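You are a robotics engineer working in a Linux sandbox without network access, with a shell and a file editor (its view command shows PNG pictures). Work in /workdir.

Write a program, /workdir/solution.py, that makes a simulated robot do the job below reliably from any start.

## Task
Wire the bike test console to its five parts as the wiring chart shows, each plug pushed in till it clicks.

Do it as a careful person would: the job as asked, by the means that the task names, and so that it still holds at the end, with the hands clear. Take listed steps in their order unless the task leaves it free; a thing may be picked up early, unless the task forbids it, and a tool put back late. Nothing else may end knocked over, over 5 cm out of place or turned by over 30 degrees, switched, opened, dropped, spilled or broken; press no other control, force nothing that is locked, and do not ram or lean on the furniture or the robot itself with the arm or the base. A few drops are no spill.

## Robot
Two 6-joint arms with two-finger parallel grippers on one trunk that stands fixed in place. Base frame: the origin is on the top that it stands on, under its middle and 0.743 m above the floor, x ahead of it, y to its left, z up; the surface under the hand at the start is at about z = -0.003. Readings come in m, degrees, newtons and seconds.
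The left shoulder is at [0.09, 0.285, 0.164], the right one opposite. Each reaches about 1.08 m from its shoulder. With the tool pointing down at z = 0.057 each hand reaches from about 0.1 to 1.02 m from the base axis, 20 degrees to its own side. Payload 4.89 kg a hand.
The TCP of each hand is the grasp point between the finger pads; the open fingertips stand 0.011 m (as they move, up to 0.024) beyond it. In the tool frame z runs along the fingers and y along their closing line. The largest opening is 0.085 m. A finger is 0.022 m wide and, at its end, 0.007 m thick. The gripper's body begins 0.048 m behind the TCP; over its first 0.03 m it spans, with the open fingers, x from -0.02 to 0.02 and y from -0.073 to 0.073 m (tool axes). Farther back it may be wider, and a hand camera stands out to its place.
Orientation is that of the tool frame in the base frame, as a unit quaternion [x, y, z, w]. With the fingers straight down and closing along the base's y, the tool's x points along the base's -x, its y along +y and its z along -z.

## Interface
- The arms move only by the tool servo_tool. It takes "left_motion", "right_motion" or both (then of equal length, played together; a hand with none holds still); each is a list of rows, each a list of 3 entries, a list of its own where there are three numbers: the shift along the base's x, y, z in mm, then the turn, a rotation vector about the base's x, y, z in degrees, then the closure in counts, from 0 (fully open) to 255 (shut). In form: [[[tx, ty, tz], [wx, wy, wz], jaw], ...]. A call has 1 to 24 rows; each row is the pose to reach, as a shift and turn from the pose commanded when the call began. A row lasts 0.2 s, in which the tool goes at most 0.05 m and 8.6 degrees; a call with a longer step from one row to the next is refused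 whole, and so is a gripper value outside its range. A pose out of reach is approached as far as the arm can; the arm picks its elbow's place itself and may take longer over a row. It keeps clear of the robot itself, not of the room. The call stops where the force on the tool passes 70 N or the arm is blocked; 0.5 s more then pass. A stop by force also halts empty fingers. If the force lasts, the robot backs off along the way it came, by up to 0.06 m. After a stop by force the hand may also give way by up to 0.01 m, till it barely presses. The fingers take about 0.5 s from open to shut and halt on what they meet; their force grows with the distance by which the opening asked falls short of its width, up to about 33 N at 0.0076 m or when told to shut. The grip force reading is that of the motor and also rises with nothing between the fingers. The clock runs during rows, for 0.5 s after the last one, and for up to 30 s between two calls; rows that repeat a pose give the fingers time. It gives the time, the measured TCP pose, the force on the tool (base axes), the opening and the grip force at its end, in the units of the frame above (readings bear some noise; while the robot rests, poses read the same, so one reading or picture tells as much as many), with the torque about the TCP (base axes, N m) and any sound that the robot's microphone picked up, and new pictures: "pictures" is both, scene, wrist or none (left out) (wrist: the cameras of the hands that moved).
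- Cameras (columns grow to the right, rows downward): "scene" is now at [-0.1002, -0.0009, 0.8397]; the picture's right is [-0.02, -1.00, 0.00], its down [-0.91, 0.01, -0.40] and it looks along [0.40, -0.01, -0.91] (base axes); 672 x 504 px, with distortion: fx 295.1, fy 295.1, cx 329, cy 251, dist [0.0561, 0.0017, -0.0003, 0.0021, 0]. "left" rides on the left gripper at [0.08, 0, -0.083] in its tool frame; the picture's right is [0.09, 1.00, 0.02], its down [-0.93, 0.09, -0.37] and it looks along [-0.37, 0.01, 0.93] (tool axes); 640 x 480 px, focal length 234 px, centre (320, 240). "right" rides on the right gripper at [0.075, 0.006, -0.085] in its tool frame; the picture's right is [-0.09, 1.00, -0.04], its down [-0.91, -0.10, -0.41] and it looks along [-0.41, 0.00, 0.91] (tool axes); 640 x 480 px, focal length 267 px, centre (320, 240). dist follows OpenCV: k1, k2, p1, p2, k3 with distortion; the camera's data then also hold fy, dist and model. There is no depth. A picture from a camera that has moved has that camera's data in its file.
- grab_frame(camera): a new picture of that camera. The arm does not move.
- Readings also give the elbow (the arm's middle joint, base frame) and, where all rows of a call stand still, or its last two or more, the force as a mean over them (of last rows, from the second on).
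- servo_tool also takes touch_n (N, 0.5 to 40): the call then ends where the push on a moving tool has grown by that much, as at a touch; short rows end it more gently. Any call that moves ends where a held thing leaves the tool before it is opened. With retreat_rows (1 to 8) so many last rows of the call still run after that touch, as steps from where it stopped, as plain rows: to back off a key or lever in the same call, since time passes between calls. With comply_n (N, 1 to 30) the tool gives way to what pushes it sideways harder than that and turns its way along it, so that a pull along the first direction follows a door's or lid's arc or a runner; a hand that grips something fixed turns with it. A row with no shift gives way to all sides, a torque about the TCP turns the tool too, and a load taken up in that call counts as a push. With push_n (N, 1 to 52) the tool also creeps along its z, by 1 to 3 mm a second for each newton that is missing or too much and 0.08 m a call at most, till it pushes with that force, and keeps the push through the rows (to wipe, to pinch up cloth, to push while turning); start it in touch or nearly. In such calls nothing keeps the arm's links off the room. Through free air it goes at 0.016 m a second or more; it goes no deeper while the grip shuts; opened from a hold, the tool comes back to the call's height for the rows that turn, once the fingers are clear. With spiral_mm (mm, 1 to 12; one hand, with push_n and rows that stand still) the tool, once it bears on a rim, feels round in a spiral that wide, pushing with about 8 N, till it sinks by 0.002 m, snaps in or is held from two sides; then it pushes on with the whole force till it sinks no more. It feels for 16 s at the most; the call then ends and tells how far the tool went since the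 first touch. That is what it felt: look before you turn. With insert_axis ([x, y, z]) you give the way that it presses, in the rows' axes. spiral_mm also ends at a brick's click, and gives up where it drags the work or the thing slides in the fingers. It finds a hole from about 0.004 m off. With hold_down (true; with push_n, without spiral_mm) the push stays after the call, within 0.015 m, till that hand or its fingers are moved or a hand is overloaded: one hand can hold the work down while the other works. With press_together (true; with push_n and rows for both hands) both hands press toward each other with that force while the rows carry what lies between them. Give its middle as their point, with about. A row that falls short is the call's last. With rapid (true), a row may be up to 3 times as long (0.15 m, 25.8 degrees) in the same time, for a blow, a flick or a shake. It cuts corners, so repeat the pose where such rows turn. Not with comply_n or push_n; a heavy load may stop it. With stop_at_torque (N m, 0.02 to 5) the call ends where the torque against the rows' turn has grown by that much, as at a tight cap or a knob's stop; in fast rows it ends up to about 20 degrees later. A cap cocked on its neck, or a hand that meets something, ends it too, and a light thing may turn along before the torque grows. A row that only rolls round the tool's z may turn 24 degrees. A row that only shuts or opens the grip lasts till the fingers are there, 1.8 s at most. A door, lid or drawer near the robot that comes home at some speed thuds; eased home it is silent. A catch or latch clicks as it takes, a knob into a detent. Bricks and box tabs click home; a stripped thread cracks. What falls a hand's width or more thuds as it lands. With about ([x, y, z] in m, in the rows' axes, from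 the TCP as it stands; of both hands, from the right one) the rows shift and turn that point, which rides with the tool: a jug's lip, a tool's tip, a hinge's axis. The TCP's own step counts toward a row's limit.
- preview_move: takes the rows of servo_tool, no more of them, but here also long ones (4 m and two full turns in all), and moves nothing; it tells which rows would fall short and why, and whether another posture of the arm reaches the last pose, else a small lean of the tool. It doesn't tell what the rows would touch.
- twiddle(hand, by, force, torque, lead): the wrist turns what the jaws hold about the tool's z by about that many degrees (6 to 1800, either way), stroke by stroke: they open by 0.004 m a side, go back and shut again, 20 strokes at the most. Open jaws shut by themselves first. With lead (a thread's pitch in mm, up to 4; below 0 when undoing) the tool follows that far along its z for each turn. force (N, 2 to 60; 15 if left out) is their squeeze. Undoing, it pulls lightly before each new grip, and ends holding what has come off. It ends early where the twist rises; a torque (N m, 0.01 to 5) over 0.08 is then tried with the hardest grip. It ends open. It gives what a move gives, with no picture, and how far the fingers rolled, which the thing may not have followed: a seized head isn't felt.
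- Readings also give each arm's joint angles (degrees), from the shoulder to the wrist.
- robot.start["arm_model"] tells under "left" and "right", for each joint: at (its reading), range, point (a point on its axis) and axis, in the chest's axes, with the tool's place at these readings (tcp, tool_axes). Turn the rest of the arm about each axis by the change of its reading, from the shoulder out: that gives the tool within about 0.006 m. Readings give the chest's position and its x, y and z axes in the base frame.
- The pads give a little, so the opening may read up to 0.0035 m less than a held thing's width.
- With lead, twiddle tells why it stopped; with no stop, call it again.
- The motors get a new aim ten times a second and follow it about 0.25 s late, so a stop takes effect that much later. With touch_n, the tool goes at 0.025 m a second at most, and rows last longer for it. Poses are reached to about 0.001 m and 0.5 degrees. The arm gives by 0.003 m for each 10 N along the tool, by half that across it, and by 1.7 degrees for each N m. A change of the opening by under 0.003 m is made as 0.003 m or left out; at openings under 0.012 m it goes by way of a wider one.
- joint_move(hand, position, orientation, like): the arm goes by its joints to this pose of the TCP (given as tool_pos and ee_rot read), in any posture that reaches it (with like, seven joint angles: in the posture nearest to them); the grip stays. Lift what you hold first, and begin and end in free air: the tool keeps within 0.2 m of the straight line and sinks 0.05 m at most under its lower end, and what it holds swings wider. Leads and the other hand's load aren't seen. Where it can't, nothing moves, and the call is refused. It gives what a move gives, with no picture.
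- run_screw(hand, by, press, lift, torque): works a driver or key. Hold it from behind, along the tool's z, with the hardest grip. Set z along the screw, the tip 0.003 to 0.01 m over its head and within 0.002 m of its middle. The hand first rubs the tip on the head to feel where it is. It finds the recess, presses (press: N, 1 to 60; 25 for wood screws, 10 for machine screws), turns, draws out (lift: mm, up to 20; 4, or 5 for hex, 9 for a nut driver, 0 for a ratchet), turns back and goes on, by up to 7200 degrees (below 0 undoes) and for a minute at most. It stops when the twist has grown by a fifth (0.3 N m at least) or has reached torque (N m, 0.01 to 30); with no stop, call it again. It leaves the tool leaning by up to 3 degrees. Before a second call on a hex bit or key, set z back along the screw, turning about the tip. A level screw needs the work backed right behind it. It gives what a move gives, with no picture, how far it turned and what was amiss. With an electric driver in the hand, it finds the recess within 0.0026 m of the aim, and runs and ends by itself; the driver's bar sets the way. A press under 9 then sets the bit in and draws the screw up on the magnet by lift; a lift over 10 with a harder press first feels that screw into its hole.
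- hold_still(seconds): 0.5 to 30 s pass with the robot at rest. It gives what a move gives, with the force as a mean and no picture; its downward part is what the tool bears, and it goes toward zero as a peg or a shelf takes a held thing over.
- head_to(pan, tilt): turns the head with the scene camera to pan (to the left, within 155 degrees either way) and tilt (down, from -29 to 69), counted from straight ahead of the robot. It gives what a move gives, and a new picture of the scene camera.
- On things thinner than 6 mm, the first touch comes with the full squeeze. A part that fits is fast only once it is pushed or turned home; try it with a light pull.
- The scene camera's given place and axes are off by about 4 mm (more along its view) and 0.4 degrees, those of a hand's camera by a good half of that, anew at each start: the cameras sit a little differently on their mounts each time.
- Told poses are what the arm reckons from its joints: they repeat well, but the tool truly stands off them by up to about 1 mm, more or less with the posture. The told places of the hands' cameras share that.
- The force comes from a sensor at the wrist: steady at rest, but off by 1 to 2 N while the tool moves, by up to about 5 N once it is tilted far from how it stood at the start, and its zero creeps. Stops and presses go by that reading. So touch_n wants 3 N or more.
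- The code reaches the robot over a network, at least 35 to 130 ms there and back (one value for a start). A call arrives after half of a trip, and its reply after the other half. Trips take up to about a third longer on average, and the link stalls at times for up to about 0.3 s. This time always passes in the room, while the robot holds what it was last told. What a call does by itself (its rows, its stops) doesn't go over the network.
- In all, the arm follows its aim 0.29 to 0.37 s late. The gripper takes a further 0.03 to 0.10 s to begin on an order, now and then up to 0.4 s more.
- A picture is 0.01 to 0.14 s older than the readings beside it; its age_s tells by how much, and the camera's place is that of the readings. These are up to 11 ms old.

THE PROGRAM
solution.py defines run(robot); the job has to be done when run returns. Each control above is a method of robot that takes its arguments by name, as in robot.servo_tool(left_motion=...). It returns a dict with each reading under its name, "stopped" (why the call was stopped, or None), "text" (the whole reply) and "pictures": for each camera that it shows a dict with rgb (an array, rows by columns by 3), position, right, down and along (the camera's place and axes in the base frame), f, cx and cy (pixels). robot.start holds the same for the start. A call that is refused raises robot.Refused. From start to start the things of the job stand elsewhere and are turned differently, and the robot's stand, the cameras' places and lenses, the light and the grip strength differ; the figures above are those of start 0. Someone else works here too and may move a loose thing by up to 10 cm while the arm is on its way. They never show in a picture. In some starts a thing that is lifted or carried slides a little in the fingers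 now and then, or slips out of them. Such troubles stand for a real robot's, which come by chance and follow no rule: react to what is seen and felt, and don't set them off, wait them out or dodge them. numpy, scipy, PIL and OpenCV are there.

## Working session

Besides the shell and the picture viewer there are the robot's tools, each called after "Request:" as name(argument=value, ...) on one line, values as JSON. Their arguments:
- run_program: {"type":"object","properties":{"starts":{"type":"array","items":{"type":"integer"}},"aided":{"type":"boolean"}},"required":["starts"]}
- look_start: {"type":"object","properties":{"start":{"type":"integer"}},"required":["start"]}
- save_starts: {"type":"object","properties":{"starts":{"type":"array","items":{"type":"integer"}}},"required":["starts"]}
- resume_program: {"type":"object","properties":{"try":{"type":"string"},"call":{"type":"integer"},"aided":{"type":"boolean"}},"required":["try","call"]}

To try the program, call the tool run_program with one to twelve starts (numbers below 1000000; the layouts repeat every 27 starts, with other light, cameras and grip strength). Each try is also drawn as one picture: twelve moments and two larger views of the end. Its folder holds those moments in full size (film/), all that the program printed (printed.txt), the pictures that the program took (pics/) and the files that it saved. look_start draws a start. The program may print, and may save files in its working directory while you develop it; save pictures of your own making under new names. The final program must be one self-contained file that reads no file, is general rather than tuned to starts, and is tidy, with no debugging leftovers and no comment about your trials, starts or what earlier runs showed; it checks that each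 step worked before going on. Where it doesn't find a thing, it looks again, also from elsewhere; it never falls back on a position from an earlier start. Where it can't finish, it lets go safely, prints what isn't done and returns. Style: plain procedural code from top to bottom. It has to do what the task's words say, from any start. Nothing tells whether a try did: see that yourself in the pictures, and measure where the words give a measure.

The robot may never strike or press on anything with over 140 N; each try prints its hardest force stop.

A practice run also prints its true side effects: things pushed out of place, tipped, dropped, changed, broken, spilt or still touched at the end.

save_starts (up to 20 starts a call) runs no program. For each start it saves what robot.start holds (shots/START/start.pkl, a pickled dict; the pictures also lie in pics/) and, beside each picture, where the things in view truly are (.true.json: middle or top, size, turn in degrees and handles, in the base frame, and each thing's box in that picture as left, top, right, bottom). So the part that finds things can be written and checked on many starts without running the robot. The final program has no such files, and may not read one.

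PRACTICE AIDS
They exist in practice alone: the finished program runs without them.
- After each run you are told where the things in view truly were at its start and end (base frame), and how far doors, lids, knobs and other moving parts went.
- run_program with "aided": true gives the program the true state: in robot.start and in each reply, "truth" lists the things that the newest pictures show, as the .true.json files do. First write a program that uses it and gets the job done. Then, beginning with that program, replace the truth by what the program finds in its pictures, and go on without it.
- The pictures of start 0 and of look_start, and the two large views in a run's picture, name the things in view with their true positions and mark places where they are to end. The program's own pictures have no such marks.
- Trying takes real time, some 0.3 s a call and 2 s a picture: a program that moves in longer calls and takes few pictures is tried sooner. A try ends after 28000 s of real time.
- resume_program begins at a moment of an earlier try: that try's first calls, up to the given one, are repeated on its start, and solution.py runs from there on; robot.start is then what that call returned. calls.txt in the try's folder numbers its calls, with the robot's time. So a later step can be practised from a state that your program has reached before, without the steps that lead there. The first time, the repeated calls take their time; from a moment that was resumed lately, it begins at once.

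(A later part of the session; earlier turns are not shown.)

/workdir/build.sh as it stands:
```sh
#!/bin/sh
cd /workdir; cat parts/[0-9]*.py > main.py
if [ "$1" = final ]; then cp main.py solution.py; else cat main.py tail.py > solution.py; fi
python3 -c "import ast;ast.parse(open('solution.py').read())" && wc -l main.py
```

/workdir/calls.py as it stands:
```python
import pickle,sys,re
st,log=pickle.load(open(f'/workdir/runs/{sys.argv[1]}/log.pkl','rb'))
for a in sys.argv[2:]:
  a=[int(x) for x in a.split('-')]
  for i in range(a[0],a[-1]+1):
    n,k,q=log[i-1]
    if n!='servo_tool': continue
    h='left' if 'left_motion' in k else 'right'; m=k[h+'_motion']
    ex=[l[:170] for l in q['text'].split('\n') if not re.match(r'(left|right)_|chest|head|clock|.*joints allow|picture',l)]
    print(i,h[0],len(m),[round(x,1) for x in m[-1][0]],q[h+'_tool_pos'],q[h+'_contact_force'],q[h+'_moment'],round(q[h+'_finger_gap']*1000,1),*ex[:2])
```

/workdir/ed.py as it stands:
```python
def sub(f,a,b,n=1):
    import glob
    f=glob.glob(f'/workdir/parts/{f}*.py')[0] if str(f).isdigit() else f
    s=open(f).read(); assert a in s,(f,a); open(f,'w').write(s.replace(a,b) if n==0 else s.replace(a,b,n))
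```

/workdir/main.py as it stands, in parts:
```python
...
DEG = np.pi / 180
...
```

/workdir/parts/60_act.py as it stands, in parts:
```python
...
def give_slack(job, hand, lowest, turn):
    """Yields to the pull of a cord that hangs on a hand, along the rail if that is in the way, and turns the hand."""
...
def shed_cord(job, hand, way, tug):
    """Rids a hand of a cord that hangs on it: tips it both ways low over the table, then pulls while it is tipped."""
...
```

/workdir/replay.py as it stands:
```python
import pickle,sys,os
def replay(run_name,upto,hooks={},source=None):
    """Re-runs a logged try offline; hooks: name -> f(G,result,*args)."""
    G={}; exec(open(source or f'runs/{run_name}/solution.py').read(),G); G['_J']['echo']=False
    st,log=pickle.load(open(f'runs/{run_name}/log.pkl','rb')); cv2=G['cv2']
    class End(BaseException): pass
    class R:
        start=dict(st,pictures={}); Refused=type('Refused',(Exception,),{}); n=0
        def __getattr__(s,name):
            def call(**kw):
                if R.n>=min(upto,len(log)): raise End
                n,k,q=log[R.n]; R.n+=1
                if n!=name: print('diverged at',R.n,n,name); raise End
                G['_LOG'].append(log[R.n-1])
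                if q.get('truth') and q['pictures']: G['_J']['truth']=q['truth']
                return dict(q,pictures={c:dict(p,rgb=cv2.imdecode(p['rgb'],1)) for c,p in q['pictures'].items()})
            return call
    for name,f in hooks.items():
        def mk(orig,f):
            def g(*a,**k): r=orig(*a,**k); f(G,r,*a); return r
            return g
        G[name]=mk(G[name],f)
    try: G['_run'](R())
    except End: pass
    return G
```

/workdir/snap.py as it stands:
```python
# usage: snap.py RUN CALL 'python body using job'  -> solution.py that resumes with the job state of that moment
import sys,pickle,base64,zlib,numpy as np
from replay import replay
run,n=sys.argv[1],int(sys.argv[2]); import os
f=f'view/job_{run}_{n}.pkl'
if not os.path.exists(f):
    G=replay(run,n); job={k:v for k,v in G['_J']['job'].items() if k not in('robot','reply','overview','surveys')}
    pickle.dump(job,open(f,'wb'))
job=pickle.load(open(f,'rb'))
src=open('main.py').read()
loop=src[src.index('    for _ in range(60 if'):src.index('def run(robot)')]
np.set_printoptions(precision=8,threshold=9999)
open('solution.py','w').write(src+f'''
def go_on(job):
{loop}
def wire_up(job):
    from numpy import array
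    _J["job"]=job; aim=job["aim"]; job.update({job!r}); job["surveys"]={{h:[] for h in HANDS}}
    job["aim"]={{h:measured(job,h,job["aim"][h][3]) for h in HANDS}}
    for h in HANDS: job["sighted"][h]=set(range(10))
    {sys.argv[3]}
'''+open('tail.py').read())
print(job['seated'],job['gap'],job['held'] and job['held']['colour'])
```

Request:
resume_program(try="015_start40", call=419)

```text
start 40: the program ran to its end; ended at 755 s after 7 calls; force stops 0; side effects: none; picture: runs/031_start40/film.png
truly, at the start (base frame, m): red lead middle [0.108, 0.259, -0.006]; red plug middle [0.229, 0.222, -0.002], turned -126.0 degrees; red plug middle [0.199, 0.227, -0.002], turned -110.0 degrees; blue lead middle [0.286, -0.157, -0.006]; blue plug middle [0.372, -0.118, -0.002], turned -50.0 degrees; blue plug middle [0.432, -0.187, -0.002], turned -77.0 degrees; yellow lead middle [0.329, -0.365, -0.006]; yellow plug middle [0.411, -0.269, -0.002], turned -62.0 degrees; yellow plug middle [0.459, -0.371, -0.002], turned -80.0 degrees; green lead middle [0.204, 0.124, -0.006]; green plug middle [0.289, 0.178, -0.002], turned -87.0 degrees; green plug middle [0.337, 0.13, -0.002], turned -95.0 degrees; white lead middle [0.241, -0.319, -0.005]; white plug middle [0.283, -0.252, -0.002], turned -43.0 degrees; white plug middle [0.356, -0.233, -0.002], turned -52.0 degrees; wiring chart middle [0.618, 0.004, 0.186], turned -76.0 degrees
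truly, at the end (base frame, m): red lead middle [0.268, 0.115, 0.008]; red plug middle [0.334, 0.273, 0.031], turned -75.0 degrees; red plug middle [0.395, 0.032, 0.031], turned -76.0 degrees; blue lead middle [0.274, 0.048, 0.008]; blue plug middle [0.363, 0.157, 0.031], turned -76.0 degrees; blue plug middle [0.405, -0.008, 0.031], turned -75.0 degrees; yellow lead middle [0.327, -0.144, 0.02]; yellow plug middle [0.415, -0.047, 0.031], turned -76.0 degrees; yellow plug middle [0.46, -0.231, 0.031], turned -77.0 degrees; green lead middle [0.33, -0.25, 0.0]; green plug middle [0.38, -0.093, -0.002], turned -46.0 degrees; green plug middle [0.482, -0.319, 0.032], turned -76.0 degrees; white lead middle [0.392, -0.252, 0.025]; white plug middle [0.431, -0.126, 0.032], turned -78.0 degrees; white plug middle [0.502, -0.411, 0.031], turned -79.0 degrees
caught 0
Not done: the green lead is not home in the console.
```

```bash
cd /workdir && cut -c1-60 runs/031_start40/trace.txt; python3 calls.py 031_start40 1-60 2>/dev/null | cut -c1-110;  python3 snap.py 022_start101 634 'let_go(job,"left",0.018); print("caught",job["caught"])'
```

```text
[2 t723]   !! servo_tool stopped in row 6 (right hand): the 
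[3 t728]   SLACK
1 r 1 [0.0, 0.0, 0.0] [0.3626, -0.104, 0.0207] [0.5, -0.8, 0.0] [0.05, 0.07, 0.03] 22.1
2 r 24 [0.0, 0.0, 189.3] [0.3629, -0.1045, 0.0531] [0.8, -1.4, -1.2] [0.05, 0.03, 0.04] 22.1 stopped in row 6 
3 r 8 [8.9, -35.7, -12.4] [0.3716, -0.1394, 0.041] [0.1, 0.3, -0.1] [-0.01, 0.01, 0.0] 22.1
4 r 22 [0.0, 0.0, 169.3] [0.3713, -0.1396, 0.2106] [0.6, 0.2, -0.5] [-0.01, 0.05, 0.02] 22.1
5 r 24 [-31.2, -17.3, 177.9] [0.3402, -0.1569, 0.3881] [0.3, -0.4, -0.4] [0.09, 0.04, 0.01] 22.1
6 r 24 [-32.5, -18.0, 185.7] [0.3074, -0.1746, 0.5734] [0.7, -0.1, -0.9] [0.03, 0.11, 0.01] 22.1
7 r 7 [-8.1, -4.5, 46.4] [0.2991, -0.1794, 0.6197] [0.6, -0.1, -0.7] [0.05, 0.09, 0.01] 22.1
{2: np.float64(0.0), 8: np.float64(0.0), 9: np.float64(-0.4363323129985824), 4: np.float64(0.0), 7: np.float64(0.0), 3: np.float64(0.0), 6: np.float64(0.0), 1: np.float64(0.0), 5: 0.0} {'left': 0.018000000000000002, 'right': 0.085} None
```

Request:
resume_program(try="022_start101", call=634)

```text
start 101: the program ran to its end; ended at 1212 s after 14 calls; force stops 0; side effects: none; picture: runs/032_start101/film.png
truly, at the start (base frame, m): red lead middle [0.255, 0.268, -0.001]; red plug middle [0.357, 0.295, 0.002], turned -81.0 degrees; red plug middle [0.37, 0.265, 0.003], turned -92.0 degrees; blue lead middle [0.265, 0.022, -0.002]; blue plug middle [0.382, -0.003, 0.002], turned -125.0 degrees; blue plug middle [0.352, -0.074, 0.002], turned -137.0 degrees; yellow lead middle [0.214, -0.258, -0.002]; yellow plug middle [0.362, -0.244, 0.002], turned -93.0 degrees; yellow plug middle [0.28, -0.282, 0.002], turned -62.0 degrees; green lead middle [0.294, 0.196, 0.0]; green plug middle [0.361, 0.173, 0.003], turned -130.0 degrees; green plug middle [0.411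, 0.136, 0.002], turned -107.0 degrees; white lead middle [0.247, -0.122, -0.002]; white plug middle [0.317, -0.136, 0.002], turned -125.0 degrees; white plug middle [0.376, -0.195, 0.002], turned -119.0 degrees; wiring chart middle [0.644, -0.084, 0.186], turned -103.0 degrees
truly, at the end (base frame, m): red lead middle [0.44, 0.173, 0.05]; red plug middle [0.51, 0.285, 0.037], turned -102.0 degrees; red plug middle [0.405, 0.14, 0.005], turned -69.0 degrees; blue lead middle [0.433, 0.097, 0.052]; blue plug middle [0.447, 0.004, 0.037], turned 77.0 degrees; blue plug middle [0.484, 0.168, 0.037], turned -103.0 degrees; yellow lead middle [0.323, -0.084, 0.02]; yellow plug middle [0.438, -0.037, 0.037], turned -103.0 degrees; yellow plug middle [0.396, -0.222, 0.037], turned -103.0 degrees; green lead middle [0.327, -0.143, 0.015]; green plug middle [0.428, -0.078, 0.037], turned -103.0 degrees; green plug middle [0.375, -0.309, 0.037], turned -105.0 degrees; white lead middle [0.307, -0.228, 0.011]; white plug middle [0.416, -0.119, 0.037], turned -100.0 degrees; white plug middle [0.353, -0.402, 0.037], turned -104.0 degrees
caught 0
Not done: the red lead is not home in the console.
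```

```bash
cd /workdir && cut -c1-60 runs/032_start101/trace.txt; python3 calls.py 032_start101 1-60 2>/dev/null | cut -c1-110
```

```text
[3 t1171]   !! servo_tool stopped in row 4 (left hand): the 
[4 t1176]   SLACK
[6 t1178]   !! servo_tool stopped in row 5 (left hand): the 
[7 t1183]   SLACK
[9 t1184]   !! servo_tool stopped in row 5 (left hand): the 
[10 t1190]   SLACK
[12 t1192]   !! servo_tool None ['heard: thud']
1 l 1 [0.0, 0.0, 0.0] [0.4021, 0.1681, 0.0228] [-0.4, -0.3, -0.5] [0.03, -0.07, -0.02] 18.4
2 l 24 [0.0, 0.0, 187.2] [0.4023, 0.1683, 0.2091] [0.4, 0.4, -2.7] [0.01, -0.04, -0.06] 18.4
3 l 24 [-44.3, 5.2, 177.9] [0.4009, 0.1686, 0.2162] [1.0, 1.4, -3.4] [-0.04, -0.02, -0.04] 18.4 stopped in row
4 l 10 [12.8, 17.9, -43.5] [0.4138, 0.1859, 0.1727] [-0.4, -0.3, -0.4] [0.03, -0.05, 0.0] 17.9
5 l 5 [0.0, 0.0, 37.3] [0.4141, 0.1857, 0.2102] [-0.2, -0.3, -1.3] [0.04, -0.02, -0.01] 17.9
6 l 24 [-48.4, -2.8, 174.6] [0.4088, 0.1861, 0.2297] [0.5, 1.2, -3.7] [-0.05, -0.09, -0.03] 18.4 stopped in ro
7 l 10 [6.2, 14.9, -46.0] [0.4144, 0.2002, 0.1839] [-0.1, -0.8, -0.6] [0.11, -0.03, 0.0] 18.4
8 l 4 [0.0, 0.0, 26.3] [0.4144, 0.2001, 0.2105] [-0.6, -0.7, -0.6] [0.09, -0.09, -0.02] 18.4
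9 l 24 [-49.0, -9.0, 174.6] [0.4111, 0.1993, 0.2235] [0.7, 0.5, -2.7] [0.07, -0.14, -0.05] 17.9 stopped in row
10 l 14 [11.9, 8.5, -46.0] [0.4222, 0.2076, 0.1785] [-0.5, -0.5, -0.2] [0.06, -0.06, 0.02] 17.9
11 l 5 [0.0, 0.0, 32.5] [0.4221, 0.208, 0.2111] [-0.4, -0.6, -1.3] [0.08, -0.06, -0.01] 17.9
12 l 24 [-52.4, -11.8, 174.6] [0.3701, 0.196, 0.3855] [-0.4, -0.6, -1.0] [0.08, -0.07, -0.03] 17.9 heard: thud
13 l 24 [-54.7, -12.4, 182.2] [0.315, 0.1836, 0.5674] [-0.5, -0.9, -0.7] [0.14, -0.04, -0.03] 18.4
14 l 8 [-15.9, -3.6, 53.1] [0.2992, 0.18, 0.6205] [-0.1, -0.3, -1.0] [0.05, 0.0, -0.03] 17.9
```

```bash
cd /workdir && cat > e51.py <<'EOF'
from ed import sub
sub(60,'''    remedies = ((0, 0), (0, 0), (50, 0), (-100, 0), (50, 6), (0, 6), (0, 14), (0, 14), (0, 30), (0, 30))
    for attempt, (turn, tug) in enumerate(remedies):
        if attempt:
            give_slack(job, hand, lowest, turn * DEG)
        if tug:
            shed_cord(job, hand, (-1) ** attempt, tug)
''','''    remedies = ((0, 6), (0, 6), (50, 6), (-100, 6), (50, 6), (0, 6), (0, 14), (0, 14), (0, 30), (0, 30))
    for attempt, (turn, tug) in enumerate(remedies):
        if attempt:
            tipping = attempt > 3 or job["aim"][hand][2] > 0.17
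            give_slack(job, hand, lowest, turn * DEG)
            if tipping:
                shed_cord(job, hand, 1 if attempt % 2 else -1, tug)
''')
EOF
python3 e51.py; ./build.sh; python3 snap.py 022_start101 634 'let_go(job,"left",0.018); print("caught",job["caught"])'
```

```text
1542 main.py
{2: np.float64(0.0), 8: np.float64(0.0), 9: np.float64(-0.4363323129985824), 4: np.float64(0.0), 7: np.float64(0.0), 3: np.float64(0.0), 6: np.float64(0.0), 1: np.float64(0.0), 5: 0.0} {'left': 0.018000000000000002, 'right': 0.085} None
```

Request:
resume_program(try="022_start101", call=634)

```text
start 101: the program ran to its end; ended at 1240 s after 17 calls; force stops 0; side effects: none; picture: runs/033_start101/film.png
truly, at the start (base frame, m): red lead middle [0.255, 0.268, -0.001]; red plug middle [0.357, 0.295, 0.002], turned -81.0 degrees; red plug middle [0.37, 0.265, 0.003], turned -92.0 degrees; blue lead middle [0.265, 0.022, -0.002]; blue plug middle [0.382, -0.003, 0.002], turned -125.0 degrees; blue plug middle [0.352, -0.074, 0.002], turned -137.0 degrees; yellow lead middle [0.214, -0.258, -0.002]; yellow plug middle [0.362, -0.244, 0.002], turned -93.0 degrees; yellow plug middle [0.28, -0.282, 0.002], turned -62.0 degrees; green lead middle [0.294, 0.196, 0.0]; green plug middle [0.361, 0.173, 0.003], turned -130.0 degrees; green plug middle [0.411, 0.136, 0.002], turned -107.0 degrees; white lead middle [0.247, -0.122, -0.002]; white plug middle [0.317, -0.136, 0.002], turned -125.0 degrees; white plug middle [0.376, -0.195, 0.002], turned -119.0 degrees; wiring chart middle [0.644, -0.084, 0.186], turned -103.0 degrees
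truly, at the end (base frame, m): red lead middle [0.415, 0.212, 0.054]; red plug middle [0.511, 0.285, 0.037], turned -103.0 degrees; red plug middle [0.402, 0.156, 0.003], turned -39.0 degrees; blue lead middle [0.431, 0.098, 0.05]; blue plug middle [0.447, 0.004, 0.037], turned 77.0 degrees; blue plug middle [0.484, 0.168, 0.037], turned -103.0 degrees; yellow lead middle [0.323, -0.084, 0.02]; yellow plug middle [0.438, -0.037, 0.037], turned -103.0 degrees; yellow plug middle [0.396, -0.222, 0.037], turned -103.0 degrees; green lead middle [0.327, -0.143, 0.015]; green plug middle [0.428, -0.078, 0.037], turned -103.0 degrees; green plug middle [0.375, -0.309, 0.037], turned -105.0 degrees; white lead middle [0.307, -0.228, 0.011]; white plug middle [0.416, -0.119, 0.037], turned -100.0 degrees; white plug middle [0.353, -0.402, 0.037], turned -104.0 degrees
caught 0
Not done: the red lead is not home in the console.
```

```bash
cd /workdir && cut -c1-60 runs/033_start101/trace.txt; python3 calls.py 033_start101 1-60 2>/dev/null | cut -c1-80;  python3 snap.py 015_start36 397 'let_go(job,"left",0.022); print("caught",job["caught"])' >/dev/null
```

```text
[3 t1171]   !! servo_tool stopped in row 4 (left hand): the 
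[4 t1176]   SLACK
[13 t1216]   SHED
1 l 1 [0.0, 0.0, 0.0] [0.4021, 0.1681, 0.0228] [-0.3, -0.3, -0.7] [0.03, -0.05, 
2 l 24 [0.0, 0.0, 187.2] [0.4023, 0.1683, 0.2091] [0.4, 0.4, -2.7] [0.01, -0.04,
3 l 24 [-44.3, 5.2, 177.9] [0.4009, 0.1686, 0.2162] [1.0, 1.3, -3.4] [-0.05, -0.
4 l 10 [12.9, 16.8, -43.9] [0.414, 0.1848, 0.1729] [-0.3, 0.2, -0.3] [-0.03, -0.
5 l 15 [-38.3, 8.7, -56.1] [0.3758, 0.1931, 0.117] [0.1, -0.4, -0.2] [0.06, 0.02
6 l 8 [0.0, 0.0, 0.0] [0.3754, 0.1932, 0.1165] [0.5, -0.2, -0.5] [0.07, 0.03, 0.
7 l 1 [0.0, 0.0, 0.0] [0.3755, 0.1932, 0.1166] [0.8, -0.1, -0.6] [0.06, 0.05, 0.
8 l 16 [0.0, 0.0, 0.0] [0.376, 0.1934, 0.1165] [-1.8, -1.8, -0.4] [0.07, -0.18, 
9 l 24 [0.0, 0.0, 189.2] [0.375, 0.1935, 0.306] [-1.2, -2.1, -1.7] [-0.07, -0.07
10 l 12 [0.0, 0.0, 94.6] [0.3755, 0.1932, 0.4005] [-1.7, -1.8, -0.9] [0.01, -0.1
11 l 1 [0.0, 0.0, 0.0] [0.3755, 0.1932, 0.4003] [-1.6, -1.8, -0.7] [0.03, -0.14,
12 l 24 [0.0, 0.0, -189.2] [0.3758, 0.1931, 0.2112] [-1.7, -2.0, -0.4] [0.08, -0
13 l 20 [0.0, 0.0, -94.6] [0.3758, 0.1932, 0.1167] [-0.3, -0.6, -0.8] [0.09, -0.
14 l 12 [0.0, 0.0, 93.8] [0.3751, 0.1935, 0.2107] [-0.3, -1.2, -1.0] [0.17, -0.0
15 l 24 [-32.8, -6.1, 177.9] [0.3423, 0.1874, 0.3888] [-0.1, -0.6, -1.2] [0.08, 
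16 l 24 [-34.2, -6.4, 185.7] [0.3085, 0.1813, 0.5742] [-0.5, -0.4, -1.0] [0.06, 
17 l 7 [-8.5, -1.6, 46.4] [0.2999, 0.179, 0.6206] [-0.4, -0.3, -1.5] [0.03, -0.0
```

Request:
resume_program(try="015_start36", call=397)

```text
start 36: the program ran to its end; ended at 676 s after 7 calls; force stops 0; side effects: none; picture: runs/034_start36/film.png
truly, at the start (base frame, m): red lead middle [0.269, 0.442, 0.0]; red plug middle [0.348, 0.438, 0.003], turned -110.0 degrees; red plug middle [0.378, 0.361, 0.004], turned -161.0 degrees; blue lead middle [0.255, 0.081, -0.001]; blue plug middle [0.402, 0.001, 0.003], turned -112.0 degrees; blue plug middle [0.282, 0.034, 0.003], turned -116.0 degrees; yellow lead middle [0.222, -0.112, 0.0]; yellow plug middle [0.314, -0.184, 0.003], turned -138.0 degrees; yellow plug middle [0.277, -0.216, 0.003], turned -142.0 degrees; green lead middle [0.315, 0.255, -0.001]; green plug middle [0.438, 0.17, 0.003], turned -124.0 degrees; green plug middle [0.359, 0.198, 0.003], turned -119.0 degrees; white lead middle [0.246, -0.097, 0.0]; white plug middle [0.36, -0.103, 0.003], turned -105.0 degrees; white plug middle [0.348, -0.149, 0.003], turned -104.0 degrees; wiring chart middle [0.649, 0.032, 0.19], turned -102.0 degrees
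truly, at the end (base frame, m): red lead middle [0.413, 0.281, 0.033]; red plug middle [0.464, 0.145, 0.036], turned -103.0 degrees; red plug middle [0.519, 0.39, 0.036], turned -103.0 degrees; blue lead middle [0.284, 0.101, -0.001]; blue plug middle [0.399, 0.003, 0.003], turned -128.0 degrees; blue plug middle [0.327, 0.057, 0.003], turned -116.0 degrees; yellow lead middle [0.318, -0.004, 0.012]; yellow plug middle [0.445, 0.068, 0.036], turned -102.0 degrees; yellow plug middle [0.404, -0.118, 0.036], turned -103.0 degrees; green lead middle [0.326, -0.03, 0.019]; green plug middle [0.437, 0.029, 0.037], turned -104.0 degrees; green plug middle [0.383, -0.205, 0.036], turned -105.0 degrees; white lead middle [0.305, -0.135, 0.013]; white plug middle [0.427, -0.01, 0.037], turned -102.0 degrees; white plug middle [0.361, -0.297, 0.037], turned -104.0 degrees
caught 0
Not done: the blue lead is not home in the console.
Not done: the blue lead is not home in its part.
```

```bash
cd /workdir && cut -c1-60 runs/034_start36/trace.txt; python3 calls.py 034_start36 1-60 2>/dev/null | cut -c1-80
```

```text
[2 t644]   !! servo_tool stopped in row 10 (left hand): the 
[3 t650]   SLACK
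1 l 1 [0.0, 0.0, 0.0] [0.3133, 0.067, 0.0274] [0.6, -2.5, 0.4] [-0.01, -0.09, 0.
2 l 23 [0.0, 0.0, 182.5] [0.313, 0.0667, 0.0921] [2.3, -4.3, -1.7] [-0.05, -0.04
3 l 10 [21.8, -40.8, -16.1] [0.334, 0.0265, 0.0758] [-0.3, 0.1, 0.1] [-0.04, -0.
4 l 17 [0.0, 0.0, 134.0] [0.334, 0.0272, 0.2103] [-0.5, -0.6, -0.3] [0.05, -0.07
5 l 24 [-14.6, 64.5, 171.5] [0.3192, 0.0913, 0.3813] [-0.5, -0.2, -0.4] [0.01, -
6 l 24 [-15.2, 67.3, 178.9] [0.3046, 0.1584, 0.5605] [0.5, -0.4, 0.0] [0.05, 0.0
7 l 9 [-5.1, 22.4, 59.6] [0.2987, 0.1815, 0.6194] [0.6, 0.2, -0.3] [-0.03, 0.08,
```

```bash
cd /workdir && ./build.sh && rm -rf src/parts_v5 && cp -r parts src/parts_v5
```

```text
1542 main.py
```

Request:
run_program(starts=[135,136,137,138,139,141,142,144,147,148,155,156])

```text
start 135: the program ran to its end; ended at 1220 s after 597 calls; force stops 0; side effects: none; picture: runs/035_start135/film.png
truly, at the start (base frame, m): red lead middle [0.278, 0.323, -0.001]; red plug middle [0.428, 0.386, 0.003], turned -64.0 degrees; red plug middle [0.335, 0.306, 0.003], turned -47.0 degrees; blue lead middle [0.164, 0.104, 0.001]; blue plug middle [0.268, 0.125, 0.003], turned -104.0 degrees; blue plug middle [0.275, 0.053, 0.003], turned -95.0 degrees; yellow lead middle [0.173, -0.257, -0.001]; yellow plug middle [0.31, -0.249, 0.004], turned -59.0 degrees; yellow plug middle [0.248, -0.307, 0.003], turned -107.0 degrees; green lead middle [0.125, 0.201, 0.0]; green plug middle [0.211, 0.237, 0.003], turned -100.0 degrees; green plug middle [0.266, 0.146, 0.004], turned -94.0 degrees; white lead middle [0.179, -0.064, -0.001]; white plug middle [0.291, -0.071, 0.003], turned -98.0 degrees; white plug middle [0.288, -0.098, 0.003], turned -104.0 degrees; wiring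 chart middle [0.591, -0.013, 0.211], turned -101.0 degrees
truly, at the end (base frame, m): red lead middle [0.324, 0.247, 0.013]; red plug middle [0.448, 0.351, 0.037], turned -101.0 degrees; red plug middle [0.401, 0.107, 0.037], turned -101.0 degrees; blue lead middle [0.378, 0.115, 0.027]; blue plug middle [0.39, 0.068, 0.037], turned -101.0 degrees; blue plug middle [0.424, 0.234, 0.037], turned -101.0 degrees; yellow lead middle [0.261, -0.042, 0.013]; yellow plug middle [0.385, 0.027, 0.037], turned -100.0 degrees; yellow plug middle [0.348, -0.159, 0.037], turned -102.0 degrees; green lead middle [0.251, -0.106, 0.015]; green plug middle [0.377, -0.013, 0.037], turned -101.0 degrees; green plug middle [0.33, -0.247, 0.037], turned -102.0 degrees; white lead middle [0.248, -0.179, 0.015]; white plug middle [0.367, -0.052, 0.037], turned -100.0 degrees; white plug middle [0.31, -0.34, 0.037], turned -102.0 degrees
All ten plugs clicked and are seen in their sockets.

start 136: the program ran to its end; ended at 1458 s after 682 calls; force stops 0; side effects: none; picture: runs/035_start136/film.png
truly, at the start (base frame, m): red lead middle [0.206, 0.23, -0.002]; red plug middle [0.311, 0.326, 0.001], turned -50.0 degrees; red plug middle [0.286, 0.258, 0.001], turned -54.0 degrees; blue lead middle [0.24, 0.002, -0.004]; blue plug middle [0.35, 0.042, 0.001], turned -82.0 degrees; blue plug middle [0.357, -0.005, 0.001], turned -83.0 degrees; yellow lead middle [0.26, -0.338, -0.004]; yellow plug middle [0.415, -0.303, 0.001], turned -81.0 degrees; yellow plug middle [0.328, -0.357, 0.001], turned -83.0 degrees; green lead middle [0.237, 0.153, -0.002]; green plug middle [0.307, 0.134, 0.001], turned -136.0 degrees; green plug middle [0.36, 0.079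, 0.001], turned -113.0 degrees; white lead middle [0.288, -0.054, -0.001]; white plug middle [0.432, -0.025, 0.001], turned -75.0 degrees; white plug middle [0.374, -0.077, 0.001], turned -101.0 degrees; wiring chart middle [0.656, 0.044, 0.195], turned -77.0 degrees
truly, at the end (base frame, m): red lead middle [0.314, 0.155, 0.012]; red plug middle [0.374, 0.322, 0.035], turned -76.0 degrees; red plug middle [0.432, 0.083, 0.035], turned -76.0 degrees; blue lead middle [0.312, 0.097, 0.011]; blue plug middle [0.402, 0.206, 0.035], turned -76.0 degrees; blue plug middle [0.442, 0.042, 0.035], turned -76.0 degrees; yellow lead middle [0.371, -0.126, 0.007]; yellow plug middle [0.451, 0.002, 0.035], turned -76.0 degrees; yellow plug middle [0.496, -0.183, 0.035], turned -77.0 degrees; green lead middle [0.383, -0.173, 0.011]; green plug middle [0.461, -0.04, 0.035], turned -76.0 degrees; green plug middle [0.516, -0.271, 0.035], turned -77.0 degrees; white lead middle [0.413, -0.246, 0.011]; white plug middle [0.469, -0.081, 0.035], turned -76.0 degrees; white plug middle [0.537, -0.363, 0.035], turned -77.0 degrees
All ten plugs clicked and are seen in their sockets.

start 137: the program ran to its end; ended at 1053 s after 471 calls; force stops 0; side effects: none; picture: runs/035_start137/film.png
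truly, at the start (base frame, m): red lead middle [0.329, 0.453, 0.0]; red plug middle [0.448, 0.392, 0.004], turned -118.0 degrees; red plug middle [0.389, 0.368, 0.004], turned -145.0 degrees; blue lead middle [0.307, 0.04, 0.0]; blue plug middle [0.443, 0.017, 0.004], turned -113.0 degrees; blue plug middle [0.395, -0.007, 0.004], turned -126.0 degrees; yellow lead middle [0.251, -0.252, 0.0]; yellow plug middle [0.361, -0.206, 0.004], turned -65.0 degrees; yellow plug middle [0.371, -0.281, 0.004], turned -110.0 degrees; green lead middle [0.282, 0.253, 0.0]; green plug middle [0.416, 0.201, 0.004], turned -138.0 degrees; green plug middle [0.33, 0.163, 0.004], turned -123.0 degrees; white lead middle [0.248, -0.079, 0.0]; white plug middle [0.392, -0.078, 0.004], turned -97.0 degrees; white plug middle [0.321, -0.115, 0.004], turned -87.0 degrees; wiring chart middle [0.692, 0.085, 0.196], turned -93.0 degrees
truly, at the end (base frame, m): red lead middle [0.376, 0.24, 0.014]; red plug middle [0.491, 0.357, 0.038], turned -93.0 degrees; red plug middle [0.474, 0.112, 0.038], turned -94.0 degrees; blue lead middle [0.372, 0.125, 0.018]; blue plug middle [0.483, 0.238, 0.038], turned -94.0 degrees; blue plug middle [0.471, 0.07, 0.038], turned -94.0 degrees; yellow lead middle [0.352, -0.071, 0.015]; yellow plug middle [0.468, 0.028, 0.038], turned -94.0 degrees; yellow plug middle [0.455, -0.161, 0.038], turned -94.0 degrees; green lead middle [0.349, -0.125, 0.016]; green plug middle [0.465, -0.014, 0.038], turned -93.0 degrees; green plug middle [0.448, -0.251, 0.038], turned -94.0 degrees; white lead middle [0.358, -0.194, 0.012]; white plug middle [0.46, -0.056, 0.038], turned -93.0 degrees; white plug middle [0.44, -0.346, 0.038], turned -95.0 degrees
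All ten plugs clicked and are seen in their sockets.

start 138: the program ran to its end; ended at 1098 s after 511 calls; force stops 0; side effects: none; picture: runs/035_start138/film.png
truly, at the start (base frame, m): red lead middle [0.259, 0.356, 0.0]; red plug middle [0.348, 0.459, 0.005], turned -42.0 degrees; red plug middle [0.367, 0.384, 0.005], turned -65.0 degrees; blue lead middle [0.249, -0.022, 0.0]; blue plug middle [0.319, 0.075, 0.005], turned -43.0 degrees; blue plug middle [0.369, 0.017, 0.005], turned -68.0 degrees; yellow lead middle [0.298, -0.21, 0.0]; yellow plug middle [0.444, -0.2, 0.005], turned -67.0 degrees; yellow plug middle [0.381, -0.229, 0.005], turned -94.0 degrees; green lead middle [0.218, 0.136, 0.0]; green plug middle [0.288, 0.16, 0.005], turned -96.0 degrees; green plug middle [0.367, 0.146, 0.005], turned -90.0 degrees; white lead middle [0.28, -0.151, 0.003]; white plug middle [0.392, -0.105, 0.005], turned -74.0 degrees; white plug middle [0.385, -0.138, 0.005], turned -56.0 degrees; wiring chart middle [0.659, 0.081, 0.203], turned -85.0 degrees
truly, at the end (base frame, m): red lead middle [0.326, 0.256, 0.014]; red plug middle [0.417, 0.389, 0.039], turned -84.0 degrees; red plug middle [0.441, 0.144, 0.039], turned -85.0 degrees; blue lead middle [0.335, 0.14, 0.015]; blue plug middle [0.428, 0.269, 0.039], turned -84.0 degrees; blue plug middle [0.444, 0.102, 0.039], turned -84.0 degrees; yellow lead middle [0.349, -0.064, 0.016]; yellow plug middle [0.449, 0.061, 0.039], turned -84.0 degrees; yellow plug middle [0.466, -0.129, 0.039], turned -85.0 degrees; green lead middle [0.354, -0.101, 0.017]; green plug middle [0.452, 0.019, 0.039], turned -84.0 degrees; green plug middle [0.475, -0.218, 0.039], turned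 -85.0 degrees; white lead middle [0.375, -0.174, 0.014]; white plug middle [0.454, -0.023, 0.039], turned -84.0 degrees; white plug middle [0.482, -0.313, 0.039], turned -85.0 degrees
All ten plugs clicked and are seen in their sockets.

start 139: the program ran to its end; ended at 1057 s after 500 calls; force stops 0; side effects: none; picture: runs/035_start139/film.png
truly, at the start (base frame, m): red lead middle [0.207, 0.259, 0.001]; red plug middle [0.323, 0.302, 0.005], turned -80.0 degrees; red plug middle [0.304, 0.276, 0.005], turned -61.0 degrees; blue lead middle [0.243, -0.015, 0.003]; blue plug middle [0.343, 0.044, 0.005], turned -84.0 degrees; blue plug middle [0.357, 0.0, 0.005], turned -64.0 degrees; yellow lead middle [0.272, -0.427, 0.001]; yellow plug middle [0.361, -0.36, 0.005], turned -75.0 degrees; yellow plug middle [0.399, -0.421, 0.005], turned -72.0 degrees; green lead middle [0.217, 0.103, 0.004]; green plug middle [0.294, 0.21, 0.005], turned -66.0 degrees; green plug middle [0.34, 0.11, 0.005], turned -67.0 degrees; white lead middle [0.366, -0.267, 0.001]; white plug middle [0.469, -0.248, 0.005], turned -108.0 degrees; white plug middle [0.486, -0.32, 0.005], turned -94.0 degrees; wiring chart middle [0.649, -0.014, 0.192], turned -76.0 degrees
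truly, at the end (base frame, m): red lead middle [0.296, 0.136, 0.014]; red plug middle [0.365, 0.282, 0.039], turned -76.0 degrees; red plug middle [0.425, 0.041, 0.039], turned -77.0 degrees; blue lead middle [0.305, 0.055, 0.018]; blue plug middle [0.394, 0.165, 0.039], turned -76.0 degrees; blue plug middle [0.434, 0.001, 0.039], turned -76.0 degrees; yellow lead middle [0.361, -0.159, 0.015]; yellow plug middle [0.444, -0.039, 0.039], turned -76.0 degrees; yellow plug middle [0.489, -0.223, 0.039], turned -77.0 degrees; green lead middle [0.377, -0.22, 0.02]; green plug middle [0.453, -0.078, 0.039], turned -76.0 degrees; green plug middle [0.509, -0.311, 0.039], turned -77.0 degrees; white lead middle [0.407, -0.282, 0.014]; white plug middle [0.461, -0.118, 0.039], turned -76.0 degrees; white plug middle [0.531, -0.403, 0.039], turned -76.0 degrees
All ten plugs clicked and are seen in their sockets.

start 141: the program ran to its end; ended at 1692 s after 748 calls; force stops 0; side effects: none; picture: runs/035_start141/film.png
truly, at the start (base frame, m): red lead middle [0.297, 0.371, -0.001]; red plug middle [0.267, 0.497, 0.003], turned -7.0 degrees; red plug middle [0.4, 0.467, 0.003], turned -10.0 degrees; blue lead middle [0.251, 0.063, 0.0]; blue plug middle [0.307, 0.128, 0.003], turned -60.0 degrees; blue plug middle [0.412, 0.071, 0.003], turned -92.0 degrees; yellow lead middle [0.303, -0.156, 0.002]; yellow plug middle [0.426, -0.129, 0.003], turned -108.0 degrees; yellow plug middle [0.385, -0.287, 0.003], turned -114.0 degrees; green lead middle [0.289, 0.236, -0.001]; green plug middle [0.415, 0.215, 0.003], turned -105.0 degrees; green plug middle [0.374, 0.159, 0.003], turned -122.0 degrees; white lead middle [0.27, -0.029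, 0.0]; white plug middle [0.384, -0.004, 0.003], turned -89.0 degrees; white plug middle [0.38, -0.049, 0.003], turned -89.0 degrees; wiring chart middle [0.66, 0.09, 0.208], turned -87.0 degrees
truly, at the end (base frame, m): red lead middle [0.335, 0.293, 0.016]; red plug middle [0.429, 0.437, 0.037], turned -87.0 degrees; red plug middle [0.441, 0.189, 0.037], turned -87.0 degrees; blue lead middle [0.329, 0.259, 0.014]; blue plug middle [0.434, 0.317, 0.037], turned -87.0 degrees; blue plug middle [0.443, 0.149, 0.037], turned -87.0 degrees; yellow lead middle [0.36, -0.015, 0.02]; yellow plug middle [0.445, 0.108, 0.037], turned -87.0 degrees; yellow plug middle [0.454, -0.082, 0.037], turned -87.0 degrees; green lead middle [0.349, -0.04, 0.02]; green plug middle [0.447, 0.066, 0.037], turned -86.0 degrees; green plug middle [0.458, -0.172, 0.037], turned -88.0 degrees; white lead middle [0.373, -0.104, 0.022]; white plug middle [0.447, 0.026, 0.037], turned -87.0 degrees; white plug middle [0.461, -0.267, 0.037], turned -88.0 degrees
All ten plugs clicked and are seen in their sockets.

start 142: the program ran to its end; ended at 962 s after 442 calls; force stops 0; side effects: none; picture: runs/035_start142/film.png
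truly, at the start (base frame, m): red lead middle [0.272, 0.401, -0.002]; red plug middle [0.408, 0.382, 0.002], turned -114.0 degrees; red plug middle [0.341, 0.362, 0.002], turned -66.0 degrees; blue lead middle [0.269, 0.066, -0.002]; blue plug middle [0.395, 0.057, 0.002], turned -83.0 degrees; blue plug middle [0.352, -0.014, 0.002], turned -98.0 degrees; yellow lead middle [0.216, -0.274, -0.002]; yellow plug middle [0.337, -0.229, 0.002], turned -76.0 degrees; yellow plug middle [0.332, -0.334, 0.002], turned -110.0 degrees; green lead middle [0.276, 0.237, -0.002]; green plug middle [0.38, 0.285, 0.002], turned -76.0 degrees; green plug middle [0.409, 0.198, 0.002], turned -99.0 degrees; white lead middle [0.15, -0.089, -0.002]; white plug middle [0.259, -0.017, 0.002], turned -78.0 degrees; white plug middle [0.26, -0.123, 0.002], turned -50.0 degrees; wiring chart middle [0.644, -0.047, 0.198], turned -106.0 degrees
truly, at the end (base frame, m): red lead middle [0.393, 0.277, 0.012]; red plug middle [0.526, 0.382, 0.036], turned -103.0 degrees; red plug middle [0.468, 0.143, 0.036], turned -104.0 degrees; blue lead middle [0.386, 0.245, 0.013]; blue plug middle [0.498, 0.266, 0.036], turned -104.0 degrees; blue plug middle [0.458, 0.102, 0.036], turned -104.0 degrees; yellow lead middle [0.326, -0.006, 0.014]; yellow plug middle [0.448, 0.061, 0.036], turned -104.0 degrees; yellow plug middle [0.403, -0.123, 0.036], turned -104.0 degrees; green lead middle [0.318, -0.044, 0.017]; green plug middle [0.437, 0.02, 0.036], turned -103.0 degrees; green plug middle [0.381, -0.21, 0.036], turned -105.0 degrees; white lead middle [0.302, -0.133, 0.013]; white plug middle [0.426, -0.02, 0.037], turned -102.0 degrees; white plug middle [0.357, -0.302, 0.036], turned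 -105.0 degrees
All ten plugs clicked and are seen in their sockets.

start 144: the program ran to its end; ended at 1021 s after 477 calls; force stops 0; side effects: none; picture: runs/035_start144/film.png
truly, at the start (base frame, m): red lead middle [0.269, 0.442, 0.0]; red plug middle [0.348, 0.438, 0.003], turned -110.0 degrees; red plug middle [0.378, 0.361, 0.004], turned -161.0 degrees; blue lead middle [0.255, 0.081, -0.001]; blue plug middle [0.402, 0.001, 0.003], turned -112.0 degrees; blue plug middle [0.282, 0.034, 0.003], turned -116.0 degrees; yellow lead middle [0.222, -0.112, 0.0]; yellow plug middle [0.314, -0.184, 0.003], turned -138.0 degrees; yellow plug middle [0.277, -0.216, 0.003], turned -142.0 degrees; green lead middle [0.315, 0.255, -0.001]; green plug middle [0.438, 0.17, 0.003], turned -124.0 degrees; green plug middle [0.359, 0.198, 0.003], turned -119.0 degrees; white lead middle [0.246, -0.097, 0.0]; white plug middle [0.36, -0.103, 0.003], turned -105.0 degrees; white plug middle [0.348, -0.149, 0.003], turned -104.0 degrees; wiring chart middle [0.649, 0.032, 0.19], turned -102.0 degrees
truly, at the end (base frame, m): red lead middle [0.406, 0.25, 0.017]; red plug middle [0.519, 0.389, 0.037], turned -102.0 degrees; red plug middle [0.464, 0.145, 0.036], turned -103.0 degrees; blue lead middle [0.365, 0.223, 0.011]; blue plug middle [0.492, 0.273, 0.036], turned -103.0 degrees; blue plug middle [0.455, 0.107, 0.036], turned -103.0 degrees; yellow lead middle [0.321, 0.008, 0.013]; yellow plug middle [0.446, 0.067, 0.036], turned -102.0 degrees; yellow plug middle [0.404, -0.117, 0.036], turned -103.0 degrees; green lead middle [0.309, -0.062, 0.014]; green plug middle [0.437, 0.029, 0.037], turned -102.0 degrees; green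 plug middle [0.384, -0.205, 0.036], turned -103.0 degrees; white lead middle [0.306, -0.134, 0.012]; white plug middle [0.427, -0.01, 0.037], turned -102.0 degrees; white plug middle [0.361, -0.297, 0.037], turned -104.0 degrees
All ten plugs clicked and are seen in their sockets.

start 147: the program ran to its end; ended at 1412 s after 686 calls; force stops 0; side effects: none; picture: runs/035_start147/film.png
truly, at the start (base frame, m): red lead middle [0.226, 0.342, -0.004]; red plug middle [0.37, 0.333, 0.0], turned -98.0 degrees; red plug middle [0.277, 0.355, 0.0], turned -57.0 degrees; blue lead middle [0.239, 0.056, -0.004]; blue plug middle [0.354, 0.111, 0.0], turned -70.0 degrees; blue plug middle [0.357, -0.016, 0.0], turned -116.0 degrees; yellow lead middle [0.225, -0.219, -0.003]; yellow plug middle [0.337, -0.268, 0.0], turned -129.0 degrees; yellow plug middle [0.287, -0.314, 0.0], turned -121.0 degrees; green lead middle [0.3, 0.251, -0.004]; green plug middle [0.423, 0.25, 0.0], turned -129.0 degrees; green plug middle [0.393, 0.213, 0.0], turned -129.0 degrees; white lead middle [0.254, -0.146, -0.001]; white plug middle [0.348, -0.097, 0.0], turned -53.0 degrees; white plug middle [0.365, -0.123, 0.0], turned -71.0 degrees; wiring chart middle [0.646, -0.043, 0.202], turned -101.0 degrees
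truly, at the end (base frame, m): red lead middle [0.401, 0.239, 0.023]; red plug middle [0.459, 0.092, 0.033], turned -101.0 degrees; red plug middle [0.503, 0.338, 0.033], turned -99.0 degrees; blue lead middle [0.353, 0.159, 0.012]; blue plug middle [0.482, 0.221, 0.033], turned -100.0 degrees; blue plug middle [0.451, 0.053, 0.033], turned -101.0 degrees; yellow lead middle [0.318, -0.06, 0.01]; yellow plug middle [0.444, 0.014, 0.033], turned -100.0 degrees; yellow plug middle [0.409, -0.172, 0.033], turned -101.0 degrees; green lead middle [0.307, -0.131, 0.011]; green plug middle [0.436, -0.025, 0.033], turned -100.0 degrees; green plug middle [0.392, -0.261, 0.033], turned -100.0 degrees; white lead middle [0.312, -0.193, 0.008]; white plug middle [0.427, -0.064, 0.033], turned -100.0 degrees; white plug middle [0.373, -0.354, 0.033], turned -101.0 degrees
All ten plugs clicked and are seen in their sockets.

start 148: the program ran to its end; ended at 1238 s after 557 calls; force stops 0; side effects: none; picture: runs/035_start148/film.png
truly, at the start (base frame, m): red lead middle [0.108, 0.259, -0.006]; red plug middle [0.229, 0.222, -0.002], turned -126.0 degrees; red plug middle [0.199, 0.227, -0.002], turned -110.0 degrees; blue lead middle [0.286, -0.157, -0.006]; blue plug middle [0.372, -0.118, -0.002], turned -50.0 degrees; blue plug middle [0.432, -0.187, -0.002], turned -77.0 degrees; yellow lead middle [0.329, -0.365, -0.006]; yellow plug middle [0.411, -0.269, -0.002], turned -62.0 degrees; yellow plug middle [0.459, -0.371, -0.002], turned -80.0 degrees; green lead middle [0.204, 0.124, -0.006]; green plug middle [0.289, 0.178, -0.002], turned -87.0 degrees; green plug middle [0.337, 0.13, -0.002], turned -95.0 degrees; white lead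 middle [0.241, -0.319, -0.005]; white plug middle [0.283, -0.252, -0.002], turned -43.0 degrees; white plug middle [0.356, -0.233, -0.002], turned -52.0 degrees; wiring chart middle [0.618, 0.004, 0.186], turned -76.0 degrees
truly, at the end (base frame, m): red lead middle [0.276, 0.107, 0.012]; red plug middle [0.334, 0.273, 0.031], turned -75.0 degrees; red plug middle [0.395, 0.032, 0.031], turned -76.0 degrees; blue lead middle [0.273, 0.076, 0.008]; blue plug middle [0.363, 0.157, 0.031], turned -76.0 degrees; blue plug middle [0.405, -0.008, 0.031], turned -75.0 degrees; yellow lead middle [0.337, -0.127, 0.013]; yellow plug middle [0.415, -0.047, 0.031], turned -76.0 degrees; yellow plug middle [0.46, -0.231, 0.031], turned -77.0 degrees; green lead middle [0.352, -0.232, 0.008]; green plug middle [0.424, -0.087, 0.031], turned -76.0 degrees; green plug middle [0.482, -0.319, 0.031], turned -76.0 degrees; white lead middle [0.379, -0.29, 0.006]; white plug middle [0.432, -0.127, 0.031], turned -74.0 degrees; white plug middle [0.503, -0.411, 0.031], turned -78.0 degrees
All ten plugs clicked and are seen in their sockets.

start 155: the program ran to its end; ended at 1964 s after 995 calls; force stops 0; side effects: none; picture: runs/035_start155/film.png
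truly, at the start (base frame, m): red lead middle [0.255, 0.268, -0.001]; red plug middle [0.357, 0.295, 0.002], turned -81.0 degrees; red plug middle [0.37, 0.265, 0.003], turned -92.0 degrees; blue lead middle [0.265, 0.022, -0.002]; blue plug middle [0.382, -0.003, 0.002], turned -125.0 degrees; blue plug middle [0.352, -0.074, 0.002], turned -137.0 degrees; yellow lead middle [0.214, -0.258, -0.002]; yellow plug middle [0.362, -0.244, 0.002], turned -93.0 degrees; yellow plug middle [0.28, -0.282, 0.002], turned -62.0 degrees; green lead middle [0.294, 0.196, 0.0]; green plug middle [0.361, 0.173, 0.003], turned -130.0 degrees; green plug middle [0.411, 0.136, 0.002], turned -107.0 degrees; white lead middle [0.247, -0.122, -0.002]; white plug middle [0.317, -0.136, 0.002], turned -125.0 degrees; white plug middle [0.376, -0.195, 0.002], turned -119.0 degrees; wiring chart middle [0.644, -0.084, 0.186], turned -103.0 degrees
truly, at the end (base frame, m): red lead middle [0.389, 0.184, 0.011]; red plug middle [0.511, 0.285, 0.037], turned -103.0 degrees; red plug middle [0.456, 0.045, 0.037], turned -103.0 degrees; blue lead middle [0.354, 0.111, 0.011]; blue plug middle [0.484, 0.168, 0.037], turned -103.0 degrees; blue plug middle [0.447, 0.004, 0.037], turned -103.0 degrees; yellow lead middle [0.311, -0.1, 0.012]; yellow plug middle [0.438, -0.037, 0.037], turned -103.0 degrees; yellow plug middle [0.396, -0.222, 0.037], turned -103.0 degrees; green lead middle [0.336, -0.131, 0.022]; green plug middle [0.428, -0.078, 0.037], turned -104.0 degrees; green plug middle [0.375, -0.309, 0.037], turned -105.0 degrees; white lead middle [0.293, -0.239, 0.018]; white plug middle [0.417, -0.119, 0.037], turned -102.0 degrees; white plug middle [0.353, -0.402, 0.037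], turned -104.0 degrees
All ten plugs clicked and are seen in their sockets.

start 156: the program ran to its end; ended at 1237 s after 568 calls; force stops 0; side effects: none; picture: runs/035_start156/film.png
truly, at the start (base frame, m): red lead middle [0.188, 0.259, -0.006]; red plug middle [0.246, 0.319, -0.001], turned -56.0 degrees; red plug middle [0.301, 0.34, -0.001], turned -51.0 degrees; blue lead middle [0.244, 0.044, -0.004]; blue plug middle [0.353, 0.039, -0.001], turned -111.0 degrees; blue plug middle [0.355, -0.018, -0.001], turned -97.0 degrees; yellow lead middle [0.264, -0.34, -0.005]; yellow plug middle [0.375, -0.304, -0.001], turned -83.0 degrees; yellow plug middle [0.38, -0.352, -0.001], turned -84.0 degrees; green lead middle [0.254, 0.105, -0.004]; green plug middle [0.338, 0.209, -0.001], turned -49.0 degrees; green plug middle [0.392, 0.075, -0.001], turned -107.0 degrees; white lead middle [0.239, -0.307, -0.005]; white plug middle [0.316, -0.222, -0.001], turned -54.0 degrees; white plug middle [0.345, -0.26, -0.001], turned -55.0 degrees; wiring chart middle [0.632, -0.044, 0.189], turned -83.0 degrees
truly, at the end (base frame, m): red lead middle [0.326, 0.165, 0.035]; red plug middle [0.39, 0.288, 0.033], turned -85.0 degrees; red plug middle [0.412, 0.041, 0.032], turned -86.0 degrees; blue lead middle [0.301, 0.048, 0.009]; blue plug middle [0.401, 0.168, 0.033], turned -84.0 degrees; blue plug middle [0.415, 0.0, 0.033], turned -84.0 degrees; yellow lead middle [0.319, -0.153, 0.007]; yellow plug middle [0.419, -0.041, 0.033], turned -85.0 degrees; yellow plug middle [0.435, -0.23, 0.032], turned -85.0 degrees; green lead middle [0.405, -0.243, 0.022]; green plug middle [0.422, -0.082, 0.033], turned 95.0 degrees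; green plug middle [0.442, -0.32, 0.032], turned -86.0 degrees; white lead middle [0.343, -0.275, 0.011]; white plug middle [0.424, -0.123, 0.033], turned -85.0 degrees; white plug middle [0.449, -0.414, 0.032], turned -87.0 degrees
All ten plugs clicked and are seen in their sockets.
```

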